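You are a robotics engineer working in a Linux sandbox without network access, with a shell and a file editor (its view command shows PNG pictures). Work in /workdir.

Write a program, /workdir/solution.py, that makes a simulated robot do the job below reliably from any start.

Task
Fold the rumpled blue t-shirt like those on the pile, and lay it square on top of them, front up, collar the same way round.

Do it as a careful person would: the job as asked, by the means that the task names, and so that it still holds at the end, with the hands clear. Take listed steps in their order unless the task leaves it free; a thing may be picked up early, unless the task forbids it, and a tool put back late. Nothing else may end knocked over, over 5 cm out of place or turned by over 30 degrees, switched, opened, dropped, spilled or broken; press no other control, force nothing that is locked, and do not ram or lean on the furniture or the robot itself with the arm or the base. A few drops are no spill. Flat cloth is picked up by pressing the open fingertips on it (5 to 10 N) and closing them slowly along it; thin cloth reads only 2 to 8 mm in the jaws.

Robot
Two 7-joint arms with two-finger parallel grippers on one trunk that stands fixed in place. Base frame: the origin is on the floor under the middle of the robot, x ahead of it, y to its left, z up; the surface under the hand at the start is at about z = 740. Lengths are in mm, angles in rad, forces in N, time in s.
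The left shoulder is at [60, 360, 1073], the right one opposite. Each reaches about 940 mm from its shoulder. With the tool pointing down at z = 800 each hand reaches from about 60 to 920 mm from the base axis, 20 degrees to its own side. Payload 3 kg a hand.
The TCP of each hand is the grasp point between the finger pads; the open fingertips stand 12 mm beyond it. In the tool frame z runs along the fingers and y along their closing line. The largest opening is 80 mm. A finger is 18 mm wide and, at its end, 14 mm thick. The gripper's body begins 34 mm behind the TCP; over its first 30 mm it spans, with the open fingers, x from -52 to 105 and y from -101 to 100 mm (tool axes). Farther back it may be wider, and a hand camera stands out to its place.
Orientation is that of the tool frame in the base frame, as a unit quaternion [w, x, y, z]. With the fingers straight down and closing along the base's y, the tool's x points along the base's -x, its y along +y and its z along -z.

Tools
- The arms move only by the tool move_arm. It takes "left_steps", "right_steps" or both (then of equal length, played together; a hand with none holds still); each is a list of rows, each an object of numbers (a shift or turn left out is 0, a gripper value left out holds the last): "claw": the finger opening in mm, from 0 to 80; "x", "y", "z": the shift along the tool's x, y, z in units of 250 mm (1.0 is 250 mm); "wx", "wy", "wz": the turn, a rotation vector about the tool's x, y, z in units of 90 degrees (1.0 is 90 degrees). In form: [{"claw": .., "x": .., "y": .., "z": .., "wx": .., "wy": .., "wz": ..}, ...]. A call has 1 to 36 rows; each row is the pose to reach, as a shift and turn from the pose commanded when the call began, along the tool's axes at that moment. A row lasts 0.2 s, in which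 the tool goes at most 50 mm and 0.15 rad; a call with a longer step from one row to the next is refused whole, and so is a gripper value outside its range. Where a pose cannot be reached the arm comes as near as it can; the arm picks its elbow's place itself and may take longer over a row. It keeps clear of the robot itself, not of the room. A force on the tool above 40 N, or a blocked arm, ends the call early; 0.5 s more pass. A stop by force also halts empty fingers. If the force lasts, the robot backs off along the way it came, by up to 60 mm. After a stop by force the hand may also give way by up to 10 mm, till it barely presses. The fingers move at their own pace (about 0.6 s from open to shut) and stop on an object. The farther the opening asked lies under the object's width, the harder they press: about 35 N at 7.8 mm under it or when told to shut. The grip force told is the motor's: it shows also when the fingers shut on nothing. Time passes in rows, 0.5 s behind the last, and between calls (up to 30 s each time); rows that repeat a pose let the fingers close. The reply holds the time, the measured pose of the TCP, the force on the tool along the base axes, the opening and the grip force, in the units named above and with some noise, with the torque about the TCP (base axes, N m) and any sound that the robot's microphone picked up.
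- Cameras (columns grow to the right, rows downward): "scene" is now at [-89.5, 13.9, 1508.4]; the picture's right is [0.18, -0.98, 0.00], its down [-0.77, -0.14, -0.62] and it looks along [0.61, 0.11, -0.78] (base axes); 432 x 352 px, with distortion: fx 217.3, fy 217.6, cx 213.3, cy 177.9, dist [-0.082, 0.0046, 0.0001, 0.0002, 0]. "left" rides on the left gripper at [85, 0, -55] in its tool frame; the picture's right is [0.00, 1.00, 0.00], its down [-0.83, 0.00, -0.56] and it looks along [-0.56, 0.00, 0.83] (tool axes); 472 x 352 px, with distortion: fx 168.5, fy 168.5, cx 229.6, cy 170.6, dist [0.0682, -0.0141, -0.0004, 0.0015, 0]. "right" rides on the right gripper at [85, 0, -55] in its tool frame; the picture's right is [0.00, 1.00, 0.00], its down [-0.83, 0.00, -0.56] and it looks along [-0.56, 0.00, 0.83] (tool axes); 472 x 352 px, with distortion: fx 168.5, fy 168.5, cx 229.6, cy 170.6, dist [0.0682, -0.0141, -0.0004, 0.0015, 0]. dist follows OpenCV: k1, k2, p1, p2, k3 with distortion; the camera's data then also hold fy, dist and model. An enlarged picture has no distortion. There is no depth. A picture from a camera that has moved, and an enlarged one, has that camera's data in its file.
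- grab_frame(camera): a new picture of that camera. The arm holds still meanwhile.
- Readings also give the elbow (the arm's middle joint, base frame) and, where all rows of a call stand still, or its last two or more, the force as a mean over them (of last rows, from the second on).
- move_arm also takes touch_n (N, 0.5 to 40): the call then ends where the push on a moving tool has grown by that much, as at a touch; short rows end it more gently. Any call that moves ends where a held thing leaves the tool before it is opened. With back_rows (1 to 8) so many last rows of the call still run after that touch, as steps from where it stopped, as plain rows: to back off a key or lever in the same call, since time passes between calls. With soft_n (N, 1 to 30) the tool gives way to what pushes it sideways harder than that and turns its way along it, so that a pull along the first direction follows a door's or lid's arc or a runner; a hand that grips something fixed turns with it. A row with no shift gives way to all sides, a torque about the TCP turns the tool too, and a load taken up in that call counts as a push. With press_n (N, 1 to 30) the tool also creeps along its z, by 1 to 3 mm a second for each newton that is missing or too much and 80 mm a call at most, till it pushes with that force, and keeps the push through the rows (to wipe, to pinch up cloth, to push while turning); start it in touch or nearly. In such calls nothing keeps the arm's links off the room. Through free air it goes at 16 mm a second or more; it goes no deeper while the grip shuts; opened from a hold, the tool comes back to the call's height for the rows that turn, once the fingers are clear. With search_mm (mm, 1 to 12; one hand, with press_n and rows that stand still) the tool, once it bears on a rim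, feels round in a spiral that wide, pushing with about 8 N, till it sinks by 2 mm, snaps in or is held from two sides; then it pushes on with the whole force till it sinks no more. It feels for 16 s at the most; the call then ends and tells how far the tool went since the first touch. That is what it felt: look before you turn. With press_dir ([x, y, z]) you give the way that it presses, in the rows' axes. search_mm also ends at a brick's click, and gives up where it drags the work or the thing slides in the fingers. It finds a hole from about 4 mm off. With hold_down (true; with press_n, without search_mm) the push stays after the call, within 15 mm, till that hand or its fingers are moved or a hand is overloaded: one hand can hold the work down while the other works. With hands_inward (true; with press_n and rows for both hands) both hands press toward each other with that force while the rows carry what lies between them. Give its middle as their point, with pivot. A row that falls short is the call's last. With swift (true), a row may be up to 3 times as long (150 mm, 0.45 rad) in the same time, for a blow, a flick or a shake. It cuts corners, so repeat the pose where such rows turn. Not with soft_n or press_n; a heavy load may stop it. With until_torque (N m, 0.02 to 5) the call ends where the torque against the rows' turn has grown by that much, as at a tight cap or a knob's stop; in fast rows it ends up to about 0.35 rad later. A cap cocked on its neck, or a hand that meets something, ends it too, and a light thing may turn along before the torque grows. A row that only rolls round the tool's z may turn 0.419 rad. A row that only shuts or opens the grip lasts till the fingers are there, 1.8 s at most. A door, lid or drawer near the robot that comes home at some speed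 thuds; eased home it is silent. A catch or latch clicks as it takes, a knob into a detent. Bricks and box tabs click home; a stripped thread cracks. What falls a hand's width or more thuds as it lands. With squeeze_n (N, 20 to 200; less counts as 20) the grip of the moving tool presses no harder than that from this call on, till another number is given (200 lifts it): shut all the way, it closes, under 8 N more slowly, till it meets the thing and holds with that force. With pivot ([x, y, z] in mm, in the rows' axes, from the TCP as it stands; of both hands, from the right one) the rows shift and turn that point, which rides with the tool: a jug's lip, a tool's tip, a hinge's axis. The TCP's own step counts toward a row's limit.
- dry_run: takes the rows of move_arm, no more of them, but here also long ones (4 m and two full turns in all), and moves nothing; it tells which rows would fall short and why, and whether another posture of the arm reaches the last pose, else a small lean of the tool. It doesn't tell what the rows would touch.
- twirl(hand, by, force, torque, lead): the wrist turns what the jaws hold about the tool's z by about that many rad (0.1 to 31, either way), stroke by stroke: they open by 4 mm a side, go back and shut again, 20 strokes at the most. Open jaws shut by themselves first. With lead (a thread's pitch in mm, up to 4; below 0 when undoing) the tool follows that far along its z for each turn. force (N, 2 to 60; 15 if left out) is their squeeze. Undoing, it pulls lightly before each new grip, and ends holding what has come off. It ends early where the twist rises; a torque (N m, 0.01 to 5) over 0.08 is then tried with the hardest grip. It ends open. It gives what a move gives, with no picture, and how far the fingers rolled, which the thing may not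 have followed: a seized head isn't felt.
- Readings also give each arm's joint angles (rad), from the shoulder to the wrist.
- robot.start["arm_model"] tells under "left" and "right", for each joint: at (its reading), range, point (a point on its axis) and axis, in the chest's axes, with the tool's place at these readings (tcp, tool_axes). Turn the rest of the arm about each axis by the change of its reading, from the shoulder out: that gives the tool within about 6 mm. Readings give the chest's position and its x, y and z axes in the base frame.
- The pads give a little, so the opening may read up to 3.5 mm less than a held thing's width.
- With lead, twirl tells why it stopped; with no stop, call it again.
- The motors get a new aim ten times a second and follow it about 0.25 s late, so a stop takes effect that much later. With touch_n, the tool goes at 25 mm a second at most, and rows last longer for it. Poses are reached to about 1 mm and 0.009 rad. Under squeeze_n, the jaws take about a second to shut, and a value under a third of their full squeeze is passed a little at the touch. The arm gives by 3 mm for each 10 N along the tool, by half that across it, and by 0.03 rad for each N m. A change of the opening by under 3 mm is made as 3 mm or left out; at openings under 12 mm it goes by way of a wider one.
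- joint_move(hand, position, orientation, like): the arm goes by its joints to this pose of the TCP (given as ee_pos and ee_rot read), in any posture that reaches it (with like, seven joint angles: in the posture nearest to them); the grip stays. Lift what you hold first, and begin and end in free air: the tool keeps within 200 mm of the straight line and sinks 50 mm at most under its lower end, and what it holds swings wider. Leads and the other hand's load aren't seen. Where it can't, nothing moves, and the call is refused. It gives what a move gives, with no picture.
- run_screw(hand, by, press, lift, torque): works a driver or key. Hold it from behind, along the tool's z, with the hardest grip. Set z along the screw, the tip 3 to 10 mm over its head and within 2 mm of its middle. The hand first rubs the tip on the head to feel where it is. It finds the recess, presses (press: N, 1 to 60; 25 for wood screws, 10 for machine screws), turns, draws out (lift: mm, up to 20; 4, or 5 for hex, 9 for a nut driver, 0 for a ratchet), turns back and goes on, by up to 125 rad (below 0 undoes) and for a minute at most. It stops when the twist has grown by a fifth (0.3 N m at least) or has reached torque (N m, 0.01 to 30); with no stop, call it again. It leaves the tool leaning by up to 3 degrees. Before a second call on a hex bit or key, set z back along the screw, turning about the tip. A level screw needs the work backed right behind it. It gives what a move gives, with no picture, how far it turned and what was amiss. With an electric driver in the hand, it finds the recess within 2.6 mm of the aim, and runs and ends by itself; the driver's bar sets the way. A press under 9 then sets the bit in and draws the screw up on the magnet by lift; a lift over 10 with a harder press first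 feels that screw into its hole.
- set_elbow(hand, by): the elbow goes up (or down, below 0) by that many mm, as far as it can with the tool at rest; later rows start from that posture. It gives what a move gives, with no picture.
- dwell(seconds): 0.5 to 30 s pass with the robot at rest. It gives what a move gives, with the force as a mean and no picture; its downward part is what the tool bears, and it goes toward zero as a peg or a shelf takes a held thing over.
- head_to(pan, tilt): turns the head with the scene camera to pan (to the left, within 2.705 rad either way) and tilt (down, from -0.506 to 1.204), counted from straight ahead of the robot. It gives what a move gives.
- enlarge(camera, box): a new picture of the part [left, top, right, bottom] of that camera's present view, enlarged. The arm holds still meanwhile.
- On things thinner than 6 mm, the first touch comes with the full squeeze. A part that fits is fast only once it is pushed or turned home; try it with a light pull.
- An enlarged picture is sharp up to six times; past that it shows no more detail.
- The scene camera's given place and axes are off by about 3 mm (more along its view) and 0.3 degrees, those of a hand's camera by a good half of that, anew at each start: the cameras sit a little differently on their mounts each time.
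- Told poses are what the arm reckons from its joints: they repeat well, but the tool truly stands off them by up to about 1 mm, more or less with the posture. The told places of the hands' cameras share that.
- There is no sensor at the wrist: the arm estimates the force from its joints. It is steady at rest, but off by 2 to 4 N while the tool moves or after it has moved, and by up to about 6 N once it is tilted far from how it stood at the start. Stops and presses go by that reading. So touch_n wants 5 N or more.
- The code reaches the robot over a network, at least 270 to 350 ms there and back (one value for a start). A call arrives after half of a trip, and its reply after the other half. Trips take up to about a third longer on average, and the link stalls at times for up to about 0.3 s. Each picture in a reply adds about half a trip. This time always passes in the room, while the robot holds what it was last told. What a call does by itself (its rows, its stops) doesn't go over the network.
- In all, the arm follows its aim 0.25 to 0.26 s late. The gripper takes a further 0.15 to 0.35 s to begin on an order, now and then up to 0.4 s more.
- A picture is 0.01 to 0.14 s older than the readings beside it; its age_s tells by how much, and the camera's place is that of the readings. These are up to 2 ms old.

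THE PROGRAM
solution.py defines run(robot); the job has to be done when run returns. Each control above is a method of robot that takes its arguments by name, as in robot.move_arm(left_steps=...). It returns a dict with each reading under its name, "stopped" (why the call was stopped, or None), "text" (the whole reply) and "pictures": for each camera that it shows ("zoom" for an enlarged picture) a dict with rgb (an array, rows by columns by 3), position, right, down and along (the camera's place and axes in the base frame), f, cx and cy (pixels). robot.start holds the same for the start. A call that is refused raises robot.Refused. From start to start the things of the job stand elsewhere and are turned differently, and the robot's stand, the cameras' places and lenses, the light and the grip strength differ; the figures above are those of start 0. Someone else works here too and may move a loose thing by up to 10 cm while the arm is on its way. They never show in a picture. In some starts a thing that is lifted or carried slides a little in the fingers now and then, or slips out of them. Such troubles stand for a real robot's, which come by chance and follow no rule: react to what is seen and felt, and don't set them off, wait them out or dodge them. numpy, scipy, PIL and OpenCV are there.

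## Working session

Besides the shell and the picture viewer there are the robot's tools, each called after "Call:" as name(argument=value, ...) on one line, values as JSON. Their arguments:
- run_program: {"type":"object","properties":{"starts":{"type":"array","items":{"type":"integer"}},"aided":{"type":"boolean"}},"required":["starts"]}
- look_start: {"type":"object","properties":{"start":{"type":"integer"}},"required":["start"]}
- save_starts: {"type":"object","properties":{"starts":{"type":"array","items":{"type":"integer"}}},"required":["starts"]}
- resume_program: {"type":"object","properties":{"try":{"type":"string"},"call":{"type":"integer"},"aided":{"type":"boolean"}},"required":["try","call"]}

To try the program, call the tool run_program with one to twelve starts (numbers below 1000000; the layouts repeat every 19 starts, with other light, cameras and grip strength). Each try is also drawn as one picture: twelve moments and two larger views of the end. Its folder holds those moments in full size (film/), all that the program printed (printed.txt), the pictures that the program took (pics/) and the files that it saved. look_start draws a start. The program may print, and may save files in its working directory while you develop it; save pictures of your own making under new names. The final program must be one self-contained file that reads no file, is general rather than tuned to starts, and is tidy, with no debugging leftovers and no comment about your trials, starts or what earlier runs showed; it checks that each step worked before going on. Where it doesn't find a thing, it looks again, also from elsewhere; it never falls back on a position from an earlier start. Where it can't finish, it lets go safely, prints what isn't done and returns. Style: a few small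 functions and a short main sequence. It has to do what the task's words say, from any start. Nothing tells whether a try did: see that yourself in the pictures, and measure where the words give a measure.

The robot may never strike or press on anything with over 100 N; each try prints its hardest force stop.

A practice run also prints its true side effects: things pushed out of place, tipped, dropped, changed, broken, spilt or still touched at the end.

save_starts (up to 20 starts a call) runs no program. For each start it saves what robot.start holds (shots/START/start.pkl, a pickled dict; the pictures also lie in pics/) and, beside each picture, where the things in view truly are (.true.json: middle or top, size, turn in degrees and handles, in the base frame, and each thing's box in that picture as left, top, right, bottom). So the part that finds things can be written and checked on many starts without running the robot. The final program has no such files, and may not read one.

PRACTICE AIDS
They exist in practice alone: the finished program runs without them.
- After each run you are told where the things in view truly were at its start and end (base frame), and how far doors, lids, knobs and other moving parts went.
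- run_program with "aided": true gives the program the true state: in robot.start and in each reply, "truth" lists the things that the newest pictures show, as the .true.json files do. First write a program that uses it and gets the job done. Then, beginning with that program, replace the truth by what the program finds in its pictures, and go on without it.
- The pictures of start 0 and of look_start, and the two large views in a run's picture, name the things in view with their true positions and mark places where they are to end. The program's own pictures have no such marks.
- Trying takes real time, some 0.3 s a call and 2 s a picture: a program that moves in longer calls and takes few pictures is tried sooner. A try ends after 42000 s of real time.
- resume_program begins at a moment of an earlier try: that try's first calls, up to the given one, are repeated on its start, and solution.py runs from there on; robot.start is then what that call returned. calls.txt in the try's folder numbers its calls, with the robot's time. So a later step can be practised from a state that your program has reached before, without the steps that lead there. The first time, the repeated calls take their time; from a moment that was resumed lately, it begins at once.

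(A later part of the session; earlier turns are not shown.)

Call:
run_program(starts=[115,114,123,128,127,116,117,118,120,125,129,131])

```text
start 115: the program ran to its end; ended at 213 s after 93 calls; force stops 0; side effects: none; picture: runs/047_start115/film.png
truly, at the start (base frame, mm): blue t-shirt middle [539.0, 136.0, 751.0], its own corners (two of the hem, then the upper outer ends) [[289.0, 362.0, 742.0], [300.0, -79.0, 741.0], [681.0, -120.0, 762.0], [679.0, 371.0, 741.0]], the middle of its top edge [697.0, 125.0, 742.0], 55% lying open; folded blue t-shirt middle [474.0, -334.0, 769.0], turned -89.0 degrees; folded blue t-shirt middle [491.0, -329.0, 749.0], turned -91.0 degrees
truly, at the end (base frame, mm): blue t-shirt middle [460.0, -336.0, 791.0], its own corners (two of the hem, then the upper outer ends) [[512.0, -296.0, 798.0], [540.0, -401.0, 802.0], [510.0, -431.0, 782.0], [547.0, -330.0, 781.0]], the middle of its top edge [660.0, -328.0, 780.0], 29% lying open; folded blue t-shirt middle [474.0, -334.0, 769.0], turned -89.0 degrees; folded blue t-shirt middle [491.0, -329.0, 749.0], turned -91.0 degrees
The shirt lies folded on the pile.

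start 114: the program ran to its end; ended at 251 s after 107 calls; force stops 0; side effects: none; picture: runs/047_start114/film.png
truly, at the start (base frame, mm): blue t-shirt middle [578.0, 75.0, 751.0], its own corners (two of the hem, then the upper outer ends) [[332.0, 305.0, 742.0], [336.0, -136.0, 741.0], [716.0, -184.0, 762.0], [722.0, 307.0, 741.0]], the middle of its top edge [736.0, 60.0, 742.0], 56% lying open; folded blue t-shirt middle [524.0, -384.0, 769.0], turned -89.0 degrees; folded blue t-shirt middle [541.0, -379.0, 749.0], turned -91.0 degrees
truly, at the end (base frame, mm): blue t-shirt middle [506.0, -385.0, 791.0], its own corners (two of the hem, then the upper outer ends) [[541.0, -327.0, 790.0], [593.0, -445.0, 788.0], [552.0, -462.0, 780.0], [532.0, -365.0, 784.0]], the middle of its top edge [701.0, -381.0, 781.0], 30% lying open; folded blue t-shirt middle [524.0, -384.0, 769.0], turned -89.0 degrees; folded blue t-shirt middle [541.0, -379.0, 749.0], turned -91.0 degrees
The shirt lies folded on the pile.

start 123: the program ran to its end; ended at 221 s after 93 calls; force stops 0; side effects: none; picture: runs/047_start123/film.png
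truly, at the start (base frame, mm): blue t-shirt middle [554.0, 72.0, 751.0], its own corners (two of the hem, then the upper outer ends) [[311.0, 306.0, 742.0], [309.0, -135.0, 741.0], [688.0, -188.0, 762.0], [702.0, 302.0, 741.0]], the middle of its top edge [712.0, 56.0, 742.0], 56% lying open; folded blue t-shirt middle [474.0, -384.0, 769.0], turned -89.0 degrees; folded blue t-shirt middle [491.0, -379.0, 749.0], turned -91.0 degrees
truly, at the end (base frame, mm): blue t-shirt middle [459.0, -382.0, 791.0], its own corners (two of the hem, then the upper outer ends) [[526.0, -348.0, 800.0], [540.0, -432.0, 787.0], [519.0, -417.0, 780.0], [509.0, -353.0, 780.0]], the middle of its top edge [659.0, -361.0, 781.0], 28% lying open; folded blue t-shirt middle [474.0, -384.0, 769.0], turned -89.0 degrees; folded blue t-shirt middle [491.0, -379.0, 749.0], turned -91.0 degrees
The shirt lies folded on the pile.

start 128: the program ran to its end; ended at 218 s after 93 calls; force stops 0; side effects: none; picture: runs/047_start128/film.png
truly, at the start (base frame, mm): blue t-shirt middle [550.0, 163.0, 751.0], its own corners (two of the hem, then the upper outer ends) [[289.0, 376.0, 742.0], [323.0, -64.0, 741.0], [705.0, -86.0, 763.0], [679.0, 404.0, 741.0]], the middle of its top edge [709.0, 160.0, 742.0], 55% lying open; folded blue t-shirt middle [474.0, -334.0, 769.0], turned -89.0 degrees; folded blue t-shirt middle [491.0, -329.0, 749.0], turned -91.0 degrees
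truly, at the end (base frame, mm): blue t-shirt middle [449.0, -332.0, 792.0], its own corners (two of the hem, then the upper outer ends) [[497.0, -286.0, 781.0], [547.0, -399.0, 796.0], [487.0, -443.0, 780.0], [483.0, -298.0, 780.0]], the middle of its top edge [643.0, -332.0, 781.0], 30% lying open; folded blue t-shirt middle [474.0, -334.0, 769.0], turned -89.0 degrees; folded blue t-shirt middle [491.0, -329.0, 749.0], turned -91.0 degrees
The shirt lies folded on the pile.

start 127: the program ran to its end; ended at 241 s after 107 calls; force stops 0; side effects: none; picture: runs/047_start127/film.png
truly, at the start (base frame, mm): blue t-shirt middle [622.0, -20.0, 751.0], its own corners (two of the hem, then the upper outer ends) [[361.0, 193.0, 742.0], [395.0, -247.0, 741.0], [778.0, -268.0, 763.0], [750.0, 222.0, 741.0]], the middle of its top edge [781.0, -23.0, 742.0], 56% lying open; folded blue t-shirt middle [524.0, -484.0, 769.0], turned -89.0 degrees; folded blue t-shirt middle [541.0, -479.0, 749.0], turned -91.0 degrees
truly, at the end (base frame, mm): blue t-shirt middle [488.0, -481.0, 791.0], its own corners (two of the hem, then the upper outer ends) [[573.0, -434.0, 780.0], [546.0, -541.0, 788.0], [544.0, -494.0, 783.0], [560.0, -444.0, 780.0]], the middle of its top edge [668.0, -474.0, 781.0], 28% lying open; folded blue t-shirt middle [524.0, -484.0, 769.0], turned -89.0 degrees; folded blue t-shirt middle [541.0, -479.0, 749.0], turned -91.0 degrees
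The shirt lies folded on the pile.

start 116: the program ran to its end; ended at 221 s after 92 calls; force stops 0; side effects: none; picture: runs/047_start116/film.png
truly, at the start (base frame, mm): blue t-shirt middle [676.0, 109.0, 751.0], its own corners (two of the hem, then the upper outer ends) [[416.0, 324.0, 742.0], [448.0, -116.0, 741.0], [830.0, -140.0, 763.0], [806.0, 350.0, 741.0]], the middle of its top edge [835.0, 105.0, 742.0], 56% lying open; folded blue t-shirt middle [574.0, -384.0, 769.0], turned -89.0 degrees; folded blue t-shirt middle [591.0, -379.0, 749.0], turned -91.0 degrees
truly, at the end (base frame, mm): blue t-shirt middle [556.0, -392.0, 791.0], its own corners (two of the hem, then the upper outer ends) [[603.0, -346.0, 782.0], [648.0, -454.0, 784.0], [601.0, -441.0, 780.0], [581.0, -342.0, 780.0]], the middle of its top edge [744.0, -396.0, 781.0], 29% lying open; folded blue t-shirt middle [574.0, -384.0, 769.0], turned -89.0 degrees; folded blue t-shirt middle [591.0, -379.0, 749.0], turned -91.0 degrees
The shirt lies folded on the pile.

start 117: the program ran to its end; ended at 236 s after 94 calls; force stops 0; side effects: none; picture: runs/047_start117/film.png
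truly, at the start (base frame, mm): blue t-shirt middle [563.0, 4.0, 751.0], its own corners (two of the hem, then the upper outer ends) [[337.0, 253.0, 742.0], [305.0, -187.0, 741.0], [681.0, -265.0, 763.0], [726.0, 224.0, 741.0]], the middle of its top edge [720.0, -23.0, 742.0], 56% lying open; folded blue t-shirt middle [474.0, -484.0, 769.0], turned -89.0 degrees; folded blue t-shirt middle [491.0, -479.0, 749.0], turned -91.0 degrees
truly, at the end (base frame, mm): blue t-shirt middle [457.0, -497.0, 792.0], its own corners (two of the hem, then the upper outer ends) [[511.0, -461.0, 781.0], [547.0, -567.0, 785.0], [523.0, -531.0, 786.0], [486.0, -489.0, 781.0]], the middle of its top edge [658.0, -492.0, 781.0], 29% lying open; folded blue t-shirt middle [474.0, -484.0, 769.0], turned -89.0 degrees; folded blue t-shirt middle [491.0, -479.0, 749.0], turned -91.0 degrees
The shirt lies folded on the pile.

start 118: the program ran to its end; ended at 223 s after 94 calls; force stops 1, the hardest at 49 N; side effects: none; picture: runs/047_start118/film.png
truly, at the start (base frame, mm): blue t-shirt middle [568.0, 43.0, 751.0], its own corners (two of the hem, then the upper outer ends) [[293.0, 237.0, 742.0], [358.0, -200.0, 741.0], [741.0, -194.0, 763.0], [679.0, 293.0, 741.0]], the middle of its top edge [727.0, 51.0, 742.0], 56% lying open; folded blue t-shirt middle [474.0, -434.0, 769.0], turned -89.0 degrees; folded blue t-shirt middle [491.0, -429.0, 749.0], turned -91.0 degrees
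truly, at the end (base frame, mm): blue t-shirt middle [472.0, -434.0, 792.0], its own corners (two of the hem, then the upper outer ends) [[497.0, -408.0, 786.0], [569.0, -480.0, 790.0], [518.0, -500.0, 780.0], [496.0, -375.0, 780.0]], the middle of its top edge [668.0, -429.0, 763.0], 27% lying open; folded blue t-shirt middle [473.0, -434.0, 769.0], turned -89.0 degrees; folded blue t-shirt middle [491.0, -429.0, 749.0], turned -91.0 degrees
The shirt lies folded on the pile.

start 120: the program ran to its end; ended at 221 s after 93 calls; force stops 0; side effects: none; picture: runs/047_start120/film.png
truly, at the start (base frame, mm): blue t-shirt middle [554.0, 107.0, 751.0], its own corners (two of the hem, then the upper outer ends) [[278.0, 300.0, 742.0], [345.0, -136.0, 741.0], [728.0, -129.0, 763.0], [664.0, 357.0, 741.0]], the middle of its top edge [713.0, 116.0, 742.0], 56% lying open; folded blue t-shirt middle [474.0, -384.0, 769.0], turned -89.0 degrees; folded blue t-shirt middle [491.0, -379.0, 749.0], turned -91.0 degrees
truly, at the end (base frame, mm): blue t-shirt middle [453.0, -385.0, 792.0], its own corners (two of the hem, then the upper outer ends) [[521.0, -346.0, 781.0], [542.0, -446.0, 780.0], [465.0, -433.0, 780.0], [481.0, -355.0, 780.0]], the middle of its top edge [649.0, -379.0, 781.0], 28% lying open; folded blue t-shirt middle [473.0, -384.0, 769.0], turned -89.0 degrees; folded blue t-shirt middle [491.0, -379.0, 749.0], turned -91.0 degrees
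The shirt lies folded on the pile.

start 125: the program ran to its end; ended at 218 s after 93 calls; force stops 0; side effects: none; picture: runs/047_start125/film.png
truly, at the start (base frame, mm): blue t-shirt middle [534.0, -46.0, 751.0], its own corners (two of the hem, then the upper outer ends) [[284.0, 180.0, 742.0], [296.0, -261.0, 741.0], [676.0, -304.0, 760.0], [674.0, 189.0, 741.0]], the middle of its top edge [692.0, -57.0, 742.0], 56% lying open; folded blue t-shirt middle [474.0, -484.0, 769.0], turned -89.0 degrees; folded blue t-shirt middle [491.0, -479.0, 749.0], turned -91.0 degrees
truly, at the end (base frame, mm): blue t-shirt middle [454.0, -481.0, 791.0], its own corners (two of the hem, then the upper outer ends) [[492.0, -445.0, 793.0], [528.0, -551.0, 785.0], [508.0, -574.0, 780.0], [505.0, -473.0, 783.0]], the middle of its top edge [654.0, -469.0, 781.0], 29% lying open; folded blue t-shirt middle [474.0, -484.0, 769.0], turned -89.0 degrees; folded blue t-shirt middle [491.0, -479.0, 749.0], turned -91.0 degrees
The shirt lies folded on the pile.

start 129: the program ran to its end; ended at 224 s after 93 calls; force stops 0; side effects: none; picture: runs/047_start129/film.png
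truly, at the start (base frame, mm): blue t-shirt middle [610.0, 40.0, 751.0], its own corners (two of the hem, then the upper outer ends) [[360.0, 267.0, 742.0], [371.0, -174.0, 741.0], [752.0, -216.0, 763.0], [751.0, 274.0, 741.0]], the middle of its top edge [768.0, 29.0, 742.0], 56% lying open; folded blue t-shirt middle [524.0, -434.0, 769.0], turned -89.0 degrees; folded blue t-shirt middle [541.0, -429.0, 749.0], turned -91.0 degrees
truly, at the end (base frame, mm): blue t-shirt middle [506.0, -434.0, 791.0], its own corners (two of the hem, then the upper outer ends) [[556.0, -389.0, 781.0], [599.0, -489.0, 789.0], [546.0, -528.0, 780.0], [533.0, -425.0, 786.0]], the middle of its top edge [706.0, -425.0, 781.0], 29% lying open; folded blue t-shirt middle [524.0, -434.0, 769.0], turned -89.0 degrees; folded blue t-shirt middle [541.0, -429.0, 749.0], turned -91.0 degrees
The shirt lies folded on the pile.

start 131: the program ran to its end; ended at 232 s after 93 calls; force stops 0; side effects: none; picture: runs/047_start131/film.png
truly, at the start (base frame, mm): blue t-shirt middle [561.0, -9.0, 751.0], its own corners (two of the hem, then the upper outer ends) [[301.0, 205.0, 742.0], [333.0, -235.0, 741.0], [716.0, -258.0, 762.0], [690.0, 232.0, 741.0]], the middle of its top edge [720.0, -12.0, 742.0], 55% lying open; folded blue t-shirt middle [474.0, -484.0, 769.0], turned -89.0 degrees; folded blue t-shirt middle [491.0, -479.0, 749.0], turned -91.0 degrees
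truly, at the end (base frame, mm): blue t-shirt middle [446.0, -485.0, 792.0], its own corners (two of the hem, then the upper outer ends) [[500.0, -451.0, 781.0], [534.0, -546.0, 797.0], [490.0, -564.0, 780.0], [449.0, -447.0, 783.0]], the middle of its top edge [646.0, -489.0, 781.0], 28% lying open; folded blue t-shirt middle [474.0, -484.0, 769.0], turned -89.0 degrees; folded blue t-shirt middle [491.0, -479.0, 749.0], turned -91.0 degrees
The shirt lies folded on the pile.
```

```bash
cd /workdir; ls runs/047_start115/pics | tail -4; ls runs/047_start115/film | tail -4; cat runs/047_start115/pics/$(ls runs/047_start115/pics | grep json | tail -1) | tr -d ' \n' | cut -c1-500; echo; sed -n 1,60p relief.py | cut -c1-220
```

```text
093_right.json
093_right.png
119_right.json
119_right.png
08_135s.png
09_163s.png
10_183s.png
11_213s.png
{"position":[452.9,-333.2,1200.0],"right":[-0.0,1.0,-0.001],"down":[0.9463,0.0004,0.3233],"along":[0.3233,-0.0009,-0.9463],"f":168.5,"cx":229.6,"cy":170.6,"fy":168.5,"dist":[0.0682,-0.0141,-0.0004,0.0015,0],"model":"radial","age_s":0.014}

import sys,glob,pickle,os,re,numpy as np,cv2
sys.path.insert(0,'/workdir')
from scipy import ndimage
from main import project
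def heights(f):
    mid,pics=pickle.load(open(f,'rb'))
    X,Y=np.meshgrid(mid[0]+np.arange(230,-230,-1.5),mid[1]+np.arange(190,-190,-1.5),indexing='ij')
    zs=np.arange(736,860,1.5); cost=[]; cols=[]
    G=[]
    for p in pics:
        g=p['rgb'].astype(np.float32).mean(-1); g=np.log(g+10); G.append(cv2.GaussianBlur(g,(0,0),0.7)-cv2.GaussianBlur(g,(0,0),6))
    for z in zs:
        P=np.dstack([X,Y,np.full(X.shape,z)]); W=[]
        for p,g in zip(pics,G):
            u,v=project(p,P); W.append(cv2.remap(g,u.astype(np.float32),v.astype(np.float32),cv2.INTER_LINEAR))
        W=np.array(W); n=np.sqrt(np.array([cv2.GaussianBlur(w*w,(0,0),3) for w in W])+1e-5); W=W/n
        cost.append(cv2.GaussianBlur(W.var(0).astype(np.float32),(0,0),2.2))
    C=np.array(cost)
    # semi-global smoothing
    S=np.zeros_like(C)
    for ax in (1,2):
        for rev in (False,True):
            A=np.moveaxis(C,ax,0); A=A[::-1] if rev else A; L=np.empty_like(A); L[0]=A[0]
            for i in range(1,len(A)):
                q=L[i-1]; m=q.min(0); t=np.minimum(q,m+1.2)
                t[1:]=np.minimum(t[1:],q[:-1]+.04); t[:-1]=np.minimum(t[:-1],q[1:]+.04); L[i]=A[i]+t-m
            L=L[::-1] if rev else L; S+=np.moveaxis(L,0,ax)
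    H=ndimage.median_filter(zs[S.argmin(0)],5)
    cs=[]
    for p in pics:
        u,v=project(p,np.dstack([X,Y,H])); cs.append(cv2.remap(p['rgb'],u.astype(np.float32),v.astype(np.float32),cv2.INTER_LINEAR))
    return mid,X,Y,H,np.median(cs,0).astype(np.uint8)
def one(f):
    run=os.path.dirname(f); mid,X,Y,H,rgb=heights(f)
    c=np.round((mid+[4,2]-[24,16])/50)*50+[24,16]   # true pile centre
    t=(rgb[...,2].astype(float)-rgb[...,0])/(rgb[...,2].astype(float)+rgb[...,0]+20); lo,hi=np.percentile(t,[5,80]); blue=t>(lo+hi)/2
    M=ndimage.binary_opening(blue&(H>783),iterations=2); lab,_=ndimage.label(M); M=ndimage.binary_fill_holes(lab==lab[lab.shape[0]//2,lab.shape[1]//2])
    I=ndimage.binary_erosion(M,iterations=10); Hs=ndimage.gaussian_filter(H,2); gx,gy=np.gradient(Hs,1.5); sl=np.degrees(np.arctan(np.hypot(gx,gy)))
    x,y=X[M]-c[0],Y[M]-c[1]
    txt='%s far%+.0f near%+.0f L%+.0f R%+.0f | h %.0f sd %.1f max %.0f steep %.0f%%'%(os.path.basename(run)[4:].replace('start',''),x.max()-186,-x.min()-186,y.max()-143,-y.min()-143,H[I].mean()-779,H[I].std(),np.percenti
    xs=(-165,-120,-60,0,60,110,140); prof=lambda k:' '.join('%3.0f'%(k*y[abs(x-a)<5]).max() if (abs(x-a)<5).any() else '  -' for a in xs)
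    txt+=' | L '+prof(1)+' | R '+prof(-1)
    hm=cv2.applyColorMap(np.clip((H-770)*255/70,0,255).astype(np.uint8),cv2.COLORMAP_TURBO); im=rgb[...,::-1].copy()
    for o in (hm,im):
        px=lambda x,y:(int((mid[1]+190-y)/1.5),int((mid[0]+230-x)/1.5)); cv2.rectangle(o,px(c[0]+186,c[1]+143),px(c[0]-186,c[1]-143),(255,255,255),1)
    im=np.hstack([im,hm]); cv2.putText(im,txt.split(' ')[0]+' '+os.path.basename(f)[6:-4],(4,14),0,0.5,(0,255,255),1)
    return txt,im
if __name__=='__main__':
    fs=sorted(glob.glob(f'/workdir/runs/{sys.argv[1]}*/relief{os.environ.get("R","")}*.pkl'),key=lambda r:([int(x) for x in re.findall(r'\d+',r)],r))
    from multiprocessing import Pool
    res=Pool(4).map(one,fs); cols=int(sys.argv[2]); ims=[r[1] for r in res]
    for r in res: print(r[0])
    while len(ims)%cols: ims.append(np.zeros_like(ims[0]))
    o=np.vstack([np.hstack(ims[i:i+cols]) for i in range(0,len(ims),cols)]); sc=float(sys.argv[3]) if len(sys.argv)>3 else 1
    cv2.imwrite('/workdir/tmp/relief.png',cv2.resize(o,None,fx=sc,fy=sc,interpolation=cv2.INTER_AREA))
```

```bash
cd /workdir; ls; ls runs | tail -20; ls runs/047_start115 runs/047_start115/pics | tail -30; cmp solution.py ex/final_047.py && echo same
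```

```text
__pycache__
both.sh
both2.sh
core.py
dev.py
ex
fin.py
kin.py
lib.py
main.py
mk.sh
mkp.sh
pics
relief.py
runs
sh.py
sheet.py
shots
show.sh
solution.py
start0
steps.py
sum.py
surveys.py
t1.py
t2.py
tmp
tr.sh
var.py
044_start17
044_start20
044_start3
044_start4
044_start7
044_start9
045_start0
046_start0
047_start114
047_start115
047_start116
047_start117
047_start118
047_start120
047_start123
047_start125
047_start127
047_start128
047_start129
047_start131
026_left.json
026_left.png
027_right.json
027_right.png
031_left.json
031_left.png
032_right.json
032_right.png
046_left.json
046_left.png
047_right.json
047_right.png
051_right.json
051_right.png
052_left.json
052_left.png
066_left.json
066_left.png
067_right.json
067_right.png
070_right.json
070_right.png
072_left.json
072_left.png
073_right.json
073_right.png
093_right.json
093_right.png
119_right.json
119_right.png
same
```

```bash
cd /workdir; cat solution.py
```

```text
"""Folds the rumpled t-shirt like those on the pile and lays it on top of them.

The shirt is shaken out by its hem and laid on its front. The hem and then the two sides are
folded onto its back, and the packet is turned over onto the pile. Lengths in mm, angles in degrees.
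"""
from contextlib import suppress
from functools import partial

import cv2
import numpy as np
from scipy import ndimage
from scipy.spatial.transform import Rotation

HANDS = ("left", "right")
SIDE = {"left": 1, "right": -1}
SHOULDER = {"left": np.array([60.0, 360.0, 1073.0]), "right": np.array([60.0, -360.0, 1073.0])}
EASY_POSTURE = [0.25, -0.1, 0.05, 2.0, 0.0, 1.5, 0.3]
DOWN = np.diag([-1.0, 1.0, -1.0])
TABLE = 740.0
PILE = 39.0  # height of the pile over the table
UPRIGHT, LEANING = (-24, 40), (-24, -20)  # pitches allowed to a hand, and to one that reaches under the other arm
TILT = {"left": -16.0, "right": -10.0}  # keeps the two grippers apart while they hold the packet
ROWS = 36
CELL = 2.0
GRID = np.stack(np.meshgrid(np.arange(150, 1150, CELL), np.arange(-800, 800, CELL), indexing="ij"), -1)


class Failed(Exception):
    """A step did not work."""


class Missed(Failed):
    """A step did not work, but can be tried again."""


def require(condition, otherwise, error=Failed):
    if not condition:
        raise error(otherwise)


def first_along(p, direction, good, otherwise):
    """The first good point within 60 mm on the way from p."""
    found = next(filter(good, (p + d * unit(direction) for d in range(0, 61, 2))), None)
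    require(found is not None, otherwise)
    return found


def unit(v):
    return np.asarray(v, float) / np.linalg.norm(v)


def left_of(v):
    return np.array([-v[1], v[0]])


def heading(v):
    return np.degrees(np.arctan2(v[1], v[0]))


def at(p, height):
    return np.array([p[0], p[1], TABLE + height])


# ---------------------------------------------------------------- poses

def tool(yaw, pitch=0.0, roll=0.0):
    """Fingers down and turned by yaw, then swung toward the tool's own x by pitch and its y by roll."""
    swing = Rotation.from_rotvec(np.stack([-np.asarray(roll), pitch, 0 * pitch], -1), degrees=True)
    return Rotation.from_euler("z", yaw, degrees=True).as_matrix() @ DOWN @ swing.as_matrix()


def strain(hand, p, rot):
    """How far the wrist would lie outside its range of distances from the shoulder."""
    d = p - 207 * rot[..., 2] - SHOULDER[hand]
    along = (d * rot[..., 2]).sum(-1)
    span = np.hypot(np.sqrt((d * d).sum(-1) - along ** 2) - 88, along)
    return np.maximum(0, np.maximum(span - 700, 250 - span))


def pose(hand, p, yaw, pitches=(-70, 70), rolls=(-70, 70), liked=(0, 0)):
    """The pose with the fingertips at p that is within reach and leans most nearly as liked."""
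    a, b = np.meshgrid(np.arange(pitches[0], pitches[1] + 1, 2.0), np.arange(rolls[0], rolls[1] + 1, 2.0))
    a, b = a.ravel(), b.ravel()
    rots = tool(yaw, a, b)
    places = p - 12 * rots[..., 2]
    best = np.argmin(strain(hand, places, rots) + 0.1 * np.hypot(a - liked[0], b - liked[1]))
    return places[best], rots[best]


def spot(hand, p, height, yaw, pitches=UPRIGHT):
    """The pose whose two fingertips are level and that high over p."""
    place, rot = pose(hand, at(p, height), yaw, pitches, (0, 0))
    return place + [0, 0, 9 * abs(rot[2, 0])], rot


def view_pose(p, height=460):
    """The pose that puts a hand's camera over p."""
    rot = tool(0, 15.0, 0.0)
    return at(p, height) - rot @ [85, 0, -55], rot


def eased(track):
    """The track averaged over a second, about one swing of the hanging packet, which it then leaves still."""
    padded = track[:1] * 4 + track + track[-1:] * 4
    parts = [zip(*padded[i:i + 5]) for i in range(len(track) + 4)]
    return [(np.mean(places, 0), Rotation.from_matrix(np.array(rots)).mean().as_matrix()) for places, rots in parts]


class Arms:
    """The two arms, moved by poses (place, axes) in the base frame."""

    def __init__(self, robot):
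        self.robot, self.state = robot, robot.start

    def now(self, hand):
        w, x, y, z = self.state[hand + "_ee_rot"]
        return np.array(self.state[hand + "_ee_pos"]), Rotation.from_quat([x, y, z, w]).as_matrix()

    def rows(self, hand, track, claws):
        p0, r0 = self.now(hand)
        rows = []
        for (p, rot), claw in zip(track, claws):
            step = [*(r0.T @ (p - p0) / 250), *(Rotation.from_matrix(r0.T @ rot).as_rotvec() / (np.pi / 2))]
            rows.append(dict(zip(("x", "y", "z", "wx", "wy", "wz"), map(float, step))))
            if claw is not None:
                rows[-1]["claw"] = float(claw)
        return rows

    def play(self, tracks, claws=(None,) * ROWS, **options):
        """One call: each hand follows its track, a pose for each row."""
        self.state = self.robot.move_arm(**{h + "_steps": self.rows(h, t, claws) for h, t in tracks.items()}, **options)
        miss = max(np.linalg.norm(self.now(h)[0] - t[-1][0]) for h, t in tracks.items())
        require(miss < 25, self.state["stopped"] or "a hand fell %.0f mm short of its place" % miss)

    def go(self, *stations, claw=None, step=45.0, rest=0, ease=False):
        """Take the hands through the stations, each a pose for every hand that is to move."""
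        tracks = {h: [self.now(h)] for h in stations[0]}
        for station in stations:
            legs = {h: (*tracks[h][-1], p, Rotation.from_matrix(tracks[h][-1][1].T @ rot).as_rotvec())
                    for h, (p, rot) in station.items()}
            n = 1 + int(max(max(np.linalg.norm(p - p0) / step, np.linalg.norm(w) / 0.135) for p0, _, p, w in legs.values()))
            for h, (p0, r0, p, w) in legs.items():
                tracks[h] += [(p0 + (p - p0) * k, r0 @ Rotation.from_rotvec(w * k).as_matrix()) for k in np.arange(1, n + 1) / n]
        tracks = {h: (eased(t) if ease else t)[1:] + t[-1:] * rest for h, t in tracks.items()}
        for i in range(0, max(map(len, tracks.values())), ROWS):
            self.play({h: t[i:i + ROWS] for h, t in tracks.items()}, [claw] * ROWS)

    def shifted(self, hands, by):
        return {h: (self.now(h)[0] + by, self.now(h)[1]) for h in hands}

    def claw(self, hands, openings, **options):
        self.play({h: [self.now(h)] * len(openings) for h in hands}, openings, **options)

    def holds(self, hand, least=1.2):
        return least <= self.state[hand + "_opening"] < 15

    def check_hold(self, error, least=1.2):
        for h in HANDS:
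            require(self.holds(h, least), "the %s hand does not hold the cloth" % h, error)

    def relax(self, hand):
        """Untwist the arm where that is possible, with the hand where it is."""
        if np.abs(np.subtract(self.state[hand + "_joint angles"], EASY_POSTURE))[[0, 2, 4]].max() > 0.6:
            with suppress(self.robot.Refused):
                self.state = self.robot.joint_move(hand=hand, position=list(self.state[hand + "_ee_pos"]),
                                                   orientation=list(self.state[hand + "_ee_rot"]), like=EASY_POSTURE)

    def picture(self, camera):
        return self.robot.grab_frame(camera=camera)["pictures"][camera]


# ---------------------------------------------------------------- pictures

def project(pic, points):
    d = points - pic["position"]
    depth = np.maximum(d @ pic["along"], 1.0)
    x, y = d @ pic["right"] / depth, d @ pic["down"] / depth
    k1, k2, p1, p2, k3 = pic.get("dist", np.zeros(5))
    r2 = np.minimum(x * x + y * y, 4.0)
    bend = 1 + k1 * r2 + k2 * r2 ** 2 + k3 * r2 ** 3
    x, y = x * bend + 2 * p1 * x * y + p2 * (r2 + 2 * x * x), y * bend + p1 * (r2 + 2 * y * y) + 2 * p2 * x * y
    return pic["f"] * x + pic["cx"], pic.get("fy", pic["f"]) * y + pic["cy"]


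def from_above(pic, height):
    """The picture redrawn on GRID for things that high over the table; black where it shows nothing."""
    u, v = project(pic, np.dstack([GRID, np.full(GRID.shape[:2], TABLE + height)]))
    return cv2.remap(pic["rgb"], u.astype(np.float32), v.astype(np.float32), cv2.INTER_LINEAR)


def blue_and_wood(view):
    """Masks of the blue cloth and of the wooden top, by a split of the colours that follows the light."""
    rgb = cv2.GaussianBlur(view.astype(np.float32), (0, 0), 0.8)
    tint = (rgb[..., 2] - rgb[..., 0]) / (rgb[..., 2] + rgb[..., 0] + 20)
    lit = tint[rgb.sum(-1) > 150]
    blue, wood = np.percentile(lit, 97), np.percentile(lit, 10)
    share = (tint - wood) / (blue - wood)
    core = ndimage.binary_opening(share > np.where(rgb[..., 2] > 240, 0.5, 0.75), iterations=3)
    return ndimage.binary_dilation(core, iterations=4, mask=share > 0.5), (share < 0.25) & view.any(-1)


def patches(mask, least=15000):
    """The connected parts of a mask, each as an array of points, the largest first."""
    labels, _ = ndimage.label(ndimage.binary_fill_holes(mask))
    sizes = np.bincount(labels.ravel())[1:] * CELL ** 2
    return [GRID[labels == i + 1] for i in np.argsort(-sizes) if sizes[i] >= least]


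def patch_at(mask, p):
    """The patch nearest to p, or None."""
    return min(patches(mask), key=lambda points: np.linalg.norm(points - p, axis=1).min(), default=None)


def tip(points, direction):
    """The point of a patch that lies farthest in this direction."""
    reach = points @ unit(direction)
    return points[reach > reach.max() - 3].mean(0)


class Box:
    """The rectangle round a patch; its axis v points away from the robot and u to the left."""

    def __init__(self, points):
        corners = cv2.boxPoints(cv2.minAreaRect(points.astype(np.float32))).astype(float)
        self.v = unit(max((corners[i] - corners[i - 1] for i in range(4)), key=lambda e: unit(e)[0]))
        self.u, self.middle = left_of(self.v), corners.mean(0)
        self.length, self.width = np.ptp(points @ self.v), np.ptp(points @ self.u)

    def covers(self, points, margin):
        d = points - self.middle
        return (abs(d @ self.v) < self.length / 2 + margin) & (abs(d @ self.u) < self.width / 2 + margin)


def far_edge(points):
    """Ends and outward normal of the straight edge of a patch that lies away from the robot."""
    v = np.array([1.0, 0.0])
    for _ in range(2):
        along, across = points @ v, points @ left_of(v)
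        lo, hi = np.percentile(across[along > along.max() - 60], [0.5, 99.5])
        places = np.linspace(lo + 25, hi - 25, 15)
        slope, offset = np.polyfit(places, [along[abs(across - a) < 4].max(initial=along.min()) for a in places], 1)
        ends = {h: a * left_of(v) + (offset + slope * a) * v for h, a in (("left", hi), ("right", lo))}
        v = -left_of(unit(ends["left"] - ends["right"]))
    return ends, v


def collar(points, v):
    """The middle between the two tips of the collar, at the end of the patch opposite to v."""
    end = points[points @ v < (points @ v).min() + 45]
    across = (end - end.mean(0)) @ left_of(v)
    return np.mean([tip(end[abs(across - 60 * s) < 37], -v + 0.12 * s * left_of(v)) for s in (1, -1)], axis=0)


class Scene:
    """What was last seen: the shirt's patch, the pile's box and the x of the table's near edge."""

    def __init__(self, arms):
        self.arms, self.shirt, self.centre, self.pile, self.edge = arms, None, None, None, None

    def overview(self):
        """Find everything with the scene camera; the head is turned other ways until both things show."""
        self.arms.go({h: view_pose(np.array([500, SIDE[h] * 250])) for h in HANDS})
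        for turn in (None, (0, 0.9), (-0.4, 0.9), (0.4, 0.9), (0, 0.65)):
            if turn:
                self.arms.state = self.arms.robot.head_to(pan=turn[0], tilt=turn[1])
            blue, wood = blue_and_wood(from_above(self.arms.picture("scene"), 10))
            found, tops = patches(blue), patches(ndimage.binary_opening(wood, iterations=4))
            boxes = [box for box in map(Box, found[1:]) if 300 < box.length < 460 and 230 < box.width < 370]
            if boxes and tops:
                self.shirt, self.pile, top = found[0], boxes[0], tops[0]
                self.centre = np.array([self.shirt[:, 0].min() + 150, self.shirt[:, 1].mean()])
                top = top[abs(top[:, 1] - self.centre[1]) < 200]
                self.edge = np.median([top[top[:, 1] == y, 0].min() for y in np.unique(top[:, 1])])
                return
        raise Failed("the shirt and the pile are not both to be seen")

    def survey(self):
        """See the shirt closely, each half with the hand above it; follow it if it lies elsewhere."""
        for height in (460, 460, 520):
            self.arms.go({h: view_pose(self.centre + [0, SIDE[h] * 200], height) for h in HANDS}, rest=1)
            for h in HANDS:
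                self.arms.relax(h)
            views = [from_above(self.arms.picture(h), 10) for h in HANDS]
            mask = np.where(GRID[..., 1] > self.centre[1], *[blue_and_wood(view)[0] for view in views])
            self.shirt = patch_at(mask & ~self.pile.covers(GRID, 8), self.centre)
            if self.shirt is not None:
                centre = np.array([self.shirt[:, 0].min() + 160, self.shirt[:, 1].mean()])
                if (abs(centre - self.centre) < (45, 90)).all():
                    return
                self.centre = centre
        raise Failed("the shirt is not to be found on the table")

    def look_at_pile(self, height):
        """The box round the pile and what lies on it, seen from straight above."""
        for aside in ([-20, 0], [-60, 60]):
            self.arms.go({"right": view_pose(self.pile.middle + aside)}, rest=1)
            found = patch_at(blue_and_wood(from_above(self.arms.picture("right"), height))[0], self.pile.middle)
            if found is not None:
                return Box(found)
        raise Failed("the pile is not to be seen")

    def check_unmoved(self, places):
        """With the hands over their places, see that the shirt still lies there as surveyed."""
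        known = np.zeros(GRID.shape[:2], bool)
        known[tuple(np.round((self.shirt - GRID[0, 0]) / CELL).astype(int).T)] = True
        inside, outside = ndimage.binary_erosion(known, iterations=8), ~ndimage.binary_dilation(known, iterations=10)
        for h, p in places.items():
            blue, wood = blue_and_wood(from_above(self.arms.picture(h), 8))
            near = (np.linalg.norm(GRID - p, axis=-1) < 90) & ~self.pile.covers(GRID, 30)
            require((near & (inside & wood | outside & blue)).sum() * CELL ** 2 < 900, "the shirt has moved", Missed)


# ---------------------------------------------------------------- handling cloth

def lift_off(arms):
    """Ease the fingertips straight up off the table."""
    for _ in range(3):
        arms.play({h: [arms.shifted([h], [0, 0, z])[h] for z in (1, 3, 6, 12)] for h in HANDS})
        if not arms.state["stopped"]:
            return


def pinch(arms, scene, grips, opening, thick):
    """Press the open fingertips on the cloth and shut them; grips holds (place, yaw, pitches) by hand."""
    above = [{h: spot(h, p, z, yaw, pitches) for h, (p, yaw, pitches) in grips.items()} for z in (110, 50, thick + 3)]
    arms.go(above[0], claw=opening, rest=1)
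    scene.check_unmoved({h: grip[0] for h, grip in grips.items()})
    arms.go(*above[1:], step=25)
    arms.claw(HANDS, [opening] * 9 + [0, 0], press_n=8.5)
    if arms.state["stopped"]:
        arms.claw(HANDS, [0] * 3)
    lift_off(arms)
    arms.check_hold(Missed)


def clamp(arms, scene, pins, v):
    """Take all layers of an edge: one finger pins the cloth, the other comes along the table against v."""
    def closing(height, opening, pitch):
        station = {}
        for h in HANDS:
            roll = min(np.degrees(np.arcsin(8 / (opening + 14))), 18)
            rot = tool(heading(v) - SIDE[h] * 90, pitch[h], -SIDE[h] * roll)
            station[h] = at(pins[h], height) + SIDE[h] * opening / 2 * rot[:, 1] - 12 * rot[:, 2], rot
        return station

    pitch = {h: min(np.arange(TILT[h], -19, -2), key=lambda a: strain(h, *closing(8, 8, dict.fromkeys(HANDS, a))[h]))
             for h in HANDS}
    arms.go(closing(120, 62, pitch), claw=62, rest=1)
    scene.check_unmoved(pins)
    arms.go(closing(55, 62, pitch), closing(13, 62, pitch), step=25)
    openings = [62] * 5 + [56, 50, 44, 37, 31, 25, 19, 12, 6, 0, 0, 0]
    arms.play({h: [closing(13, max(o, 8), pitch)[h] for o in openings] for h in HANDS}, openings, press_n=9)
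    if max(arms.state[h + "_opening"] for h in HANDS) > 12:
        arms.claw(HANDS, [0] * 3)
    lift_off(arms)
    arms.check_hold(Missed, 5.5)


def wipe_off(arms, stations):
    """Open a little, wipe the held edge flat and rise; shutting the fingers then tells if cloth came along."""
    for opening in (24, 44, 64):
        arms.claw(HANDS, [opening] * 2)
        arms.go(*stations[1:-1], step=12)
        arms.go(stations[-1])
        arms.claw(HANDS, [0])
        if not any(map(arms.holds, HANDS)):
            return
        arms.go(stations[0], step=25)
    raise Failed("the cloth clings to the fingers")


def let_go(arms, scene):
    """Open the fingers, draw them out of the cloth, raise each hand on its own side and look at the shirt."""
    arms.claw(HANDS, [35] * 2)
    arms.go({h: (arms.now(h)[0] - 60 * arms.now(h)[1][:, 2], arms.now(h)[1]) for h in HANDS}, step=30)
    arms.go({h: pose(h, at((arms.now(h)[0][0], scene.centre[1] + SIDE[h] * 200), 200), 0) for h in HANDS})
    scene.survey()


# ---------------------------------------------------------------- the steps

def spread_and_fold_hem(arms, scene, extra):
    """Hang the shirt by its hem, lay it out on its front with the collar near, and fold the hem back."""
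    edge, pile = scene.edge, scene.pile
    corners = {h: tip(scene.shirt, (-1, SIDE[h])) for h in HANDS}
    u = unit(corners["left"] - corners["right"])
    v, hem = -left_of(u), (corners["left"] + corners["right"]) / 2
    grips = {h: (corners[h] + (11 + extra) * unit(v - SIDE[h] * u), heading(v) + SIDE[h] * 45, UPRIGHT) for h in HANDS}
    pinch(arms, scene, grips, 40, 3)
    lane = max(pile.middle[1] + pile.width / 2 + 330, 70)

    def held(x, z, y=lane):
        return {h: pose(h, at((x, y + SIDE[h] * 225), z), SIDE[h] * 45, (-60, 60), (-60, 60)) for h in HANDS}

    arms.go(arms.shifted(HANDS, [20, 0, 40]))
    arms.check_hold(Missed)
    arms.go(held(hem[0] + 150, 290, (hem[1] + lane) / 2), held(hem[0] + 120, 680), held(edge - 25, 680), rest=2)
    scene.centre = np.array([edge + 200, lane])
    arms.check_hold(Failed)
    arms.go(held(edge - 15, 548), held(edge + 285, 408), held(edge + 530, 250))
    arms.check_hold(Failed)
    blue = blue_and_wood(from_above(arms.picture("scene"), 3))[0]
    laid = patch_at(blue & (GRID[..., 0] > edge - 10) & (abs(GRID[..., 1] - lane) < 120), (edge + 120, lane))
    require(laid is not None, "the collar is not to be seen on the table")
    neck = laid[:, 0].min()
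    arms.go(held(edge + 420, 258), held(neck + 256, 168), held(neck + 138, 48), held(neck + 122, 13), step=35)
    scene.centre = np.array([neck + 170, lane])
    let_go(arms, scene)
    ends, v = far_edge(scene.shirt)
    length, width = np.ptp(scene.shirt @ v), np.linalg.norm(ends["left"] - ends["right"])
    require(abs(length - pile.length) < 50 and width > 1.3 * pile.width, "the shirt does not lie flat with its hem folded")


def fold_side(arms, scene, extra, side):
    """Fold one side and its sleeve onto the shirt's back."""
    shirt = scene.shirt
    ends, v = far_edge(shirt)
    s, other = SIDE[side], HANDS[side == "left"]
    out = s * left_of(v)
    line = collar(shirt, v) + 141 * out
    sleeve = tip(shirt, out - 0.3 * v)

    def free(p):
        return not scene.pile.covers(p, 38) and strain(other, *spot(other, p, 3, heading(v) + s * 50, LEANING)) < 12

    cuff = first_along(sleeve - (14 + extra) * unit(out - 0.7 * v), -out - 0.4 * v, free, "the sleeve is out of reach")
    grips = {side: (ends[side] - (10 + extra) * out - 18 * v, 0, UPRIGHT), other: (cuff, s * 50, LEANING)}

    def swung(angle):
        station = {}
        for h, (p, yaw, pitches) in grips.items():
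            radius, part = (p - line) @ out, angle / np.pi
            place = p - out * (radius - (radius - (35 if h == side else 16) * part) * np.cos(angle)) - 3 * part * v
            height = 3 + min(0.8 * radius, 120) * np.sin(angle) + 18 * part
            duck = 0.17 * max(height - 25, 0) if h == other else 0
            station[h] = spot(h, place, height, heading(v) + yaw * np.cos(angle), np.subtract(pitches, duck))
        return station

    aside = spot(other, np.array([sleeve[0], line[1] - s * 200]), 200, heading(v) + s * 50, LEANING)
    arms.go({side: spot(side, grips[side][0], 150, heading(v)), other: aside})
    pinch(arms, scene, {h: (p, heading(v) + yaw, pitches) for h, (p, yaw, pitches) in grips.items()}, 42, 6)
    arms.go(*map(swung, np.linspace(0, np.pi, 9)[1:]))
    arms.check_hold(Failed)
    let_go(arms, scene)
    require(((scene.shirt - line) @ out).max() < 45, "the %s side still sticks out" % side)


def packet_held(half, p, height, v, lean=0, rolls=(-70, 70)):
    """Both hands on the packet's folded end, half its span to either side of p and facing v."""
    return {h: pose(h, at(p + SIDE[h] * half * left_of(v), height), heading(v) - SIDE[h] * 90,
                    (-70, TILT[h]), rolls, (TILT[h], SIDE[h] * lean)) for h in HANDS}


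def lift_packet(arms, held, grip, v, length):
    """Raise the packet, then trail its collar end toward the robot, which takes the curl out of it."""
    def hanging(x, lift):
        return held(np.array([x, grip[1]]), length + lift, v, 20)

    rise = [held(grip - x * v, z, v, lean) for x, z, lean in ((15, 70, -20), (110, 250, -10), (70, length + 70, 0))]
    arms.go(*rise, hanging(750, 60), hanging(750, 10), step=42, ease=True)
    arms.go(hanging(660, -50), hanging(590, -50), hanging(580, 90), step=35)
    arms.check_hold(Failed)


def lay_down(arms, held, far, near, v, hang):
    """Bring the hanging packet over the pile's far edge, lay it down toward the near one and let go."""
    arms.go(arms.shifted(HANDS, [100, 0, 0]), held(far - 70 * v, hang + 48, v, 20), held(far, hang + 20, v, 20),
            step=42, rest=1, ease=True)
    arms.check_hold(Failed)
    shares = (0.05, 0.05), (0.19, 0.17), (0.5, 0.455), (0.715, 0.67), (0.875, 0.895), (0.935, 0.99), (1, 1)
    path = [(far + (near - far) * x, hang - (hang - PILE - 22) * z) for x, z in shares]
    arms.go(*[held(p, z, v, 20) for p, z in path[:3]], *[held(p, z, v, 0, (0, 0)) for p, z in path[3:]], step=25)
    arms.check_hold(Failed)
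    wipe = [held(near - x * v, PILE + z, v, 0, (0, 0)) for x, z in ((0, 22), (6, 21), (50, 21))]
    wipe_off(arms, wipe + [held(near - 50 * v, PILE + 75, v, -10)])
    arms.go(held(near + 50 * v, PILE + 150, v), held(near + 130 * v, 340, v), claw=50)


def stack(arms, scene, extra):
    """Take the packet by its folded end and turn it over onto the pile."""
    shirt = scene.shirt
    ends, v = far_edge(shirt)
    pile = scene.pile = scene.look_at_pile(28)
    pins = {h: ends[h] - SIDE[h] * 37 * left_of(v) - (43 + extra) * v for h in HANDS}
    grip = (pins["left"] + pins["right"]) / 2
    held = partial(packet_held, np.linalg.norm(pins["left"] - grip) + 3)
    length, skew = np.array([v, left_of(v)]) @ (grip - collar(shirt, v))
    require(abs(skew) < 35, "the collar is not in the middle of the packet")
    hang = PILE + length + 20

    def reached(p):
        return strain("left", *held(p, hang, pile.v)["left"]) < 16

    far, near = pile.middle + 174 * pile.v - 2 * pile.u, pile.middle - (130 - 3 * extra) * pile.v
    far = first_along(far, SHOULDER["left"][:2] - far, reached, "the pile is out of reach")
    clamp(arms, scene, pins, v)
    lift_packet(arms, held, grip, v, length)
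    lay_down(arms, held, far, near, pile.v, hang)
    arms.go({"left": view_pose(np.array([450, 250])), "right": view_pose(pile.middle)})
    require(overhang(pile, scene.look_at_pile(45)) < 60, "the shirt did not come to lie on the pile")


def overhang(pile, whole):
    """How far the outline of the pile with the shirt on it passes that of the pile before."""
    d = whole.middle - pile.middle
    return max(abs(d @ pile.v) + (whole.length - pile.length) / 2, abs(d @ pile.u) + (whole.width - pile.width) / 2)


def pat(arms, pile):
    """Pat down the wave at the folded end and the bulges over the sleeves."""
    folded_end = [(-118, 0), (-118, 88), (-118, -88), (-160, -88), (-160, 88)]
    for a, b in folded_end + [(a, 82) for a in range(-70, 120, 45)] + [(a, -82) for a in range(110, -80, -45)]:
        place = pile.middle + a * pile.v + b * pile.u
        over, close, down = [{"right": spot("right", place, PILE + z, heading(pile.v))} for z in (57, 20, 12)]
        arms.go(over, over, close, down, down, over, claw=33, step=48)


def nudge(arms, pile, s):
    """Nudge one side of the shirt flush with the pile; s is 1 for the left side and -1 for the right."""
    def beside(a, gap, height=1):
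        place = pile.middle + s * (a * pile.v + (pile.width / 2 + 9 + gap) * pile.u)
        return {"right": spot("right", place, PILE + height, heading(pile.v) + 90, (8 * s, 40))}

    arms.go(beside(-120, 45, 110), claw=26)
    arms.go(*[beside(a, gap) for a in (-120, -40, 40, 120) for gap in (45, 20, 0, 0, 45)], beside(120, 45, 110))


def neaten(arms, scene, extra):
    """Make the stacked shirt smooth and square, and see that it does not stand over the pile."""
    pile = scene.pile
    pat(arms, pile)
    for s in SIDE.values():
        nudge(arms, pile, s)
    over = overhang(pile, scene.look_at_pile(45))
    require(over < 30, "the shirt stands %.0f mm over the pile's edge" % over)


def attempt(step, arms, scene):
    """Do a step; after a miss it looks anew and takes a little more cloth."""
    for extra in (0, 4, 8):
        try:
            return step(arms, scene, extra)
        except Missed as miss:
            reason = miss
            let_go(arms, scene)
    raise reason


def give_up(arms, scene):
    """Set down on the table whatever is held, then open and raise the hands."""
    holding = [h for h in HANDS if arms.holds(h)]
    with suppress(Failed, arms.robot.Refused):
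        if holding and min(arms.now(h)[0][2] for h in holding) > TABLE + 100:
            for height in (450, 40):
                arms.go({h: pose(h, at(scene.centre + [100, SIDE[h] * 160], height), 0) for h in HANDS})
    with suppress(Failed, arms.robot.Refused):
        arms.claw(HANDS, [35] * 2)
        arms.go({h: (arms.now(h)[0] + [0, 0, max(TABLE + 200 - arms.now(h)[0][2], 0)], arms.now(h)[1]) for h in HANDS})


def run(robot):
    arms = Arms(robot)
    scene = Scene(arms)
    to_do = [("lay the shirt out and fold its hem", spread_and_fold_hem),
             ("fold its left side", partial(fold_side, side="left")),
             ("fold its right side", partial(fold_side, side="right")),
             ("lay it on the pile", stack),
             ("make it smooth and square", neaten)]
    try:
        scene.overview()
        scene.survey()
        while to_do:
            attempt(to_do[0][1], arms, scene)
            to_do.pop(0)
        print("The shirt lies folded on the pile.")
    except (Failed, robot.Refused) as reason:
        give_up(arms, scene)
        print("Not done: %s. Stopped because %s." % ("; ".join(name for name, _ in to_do), reason))
```

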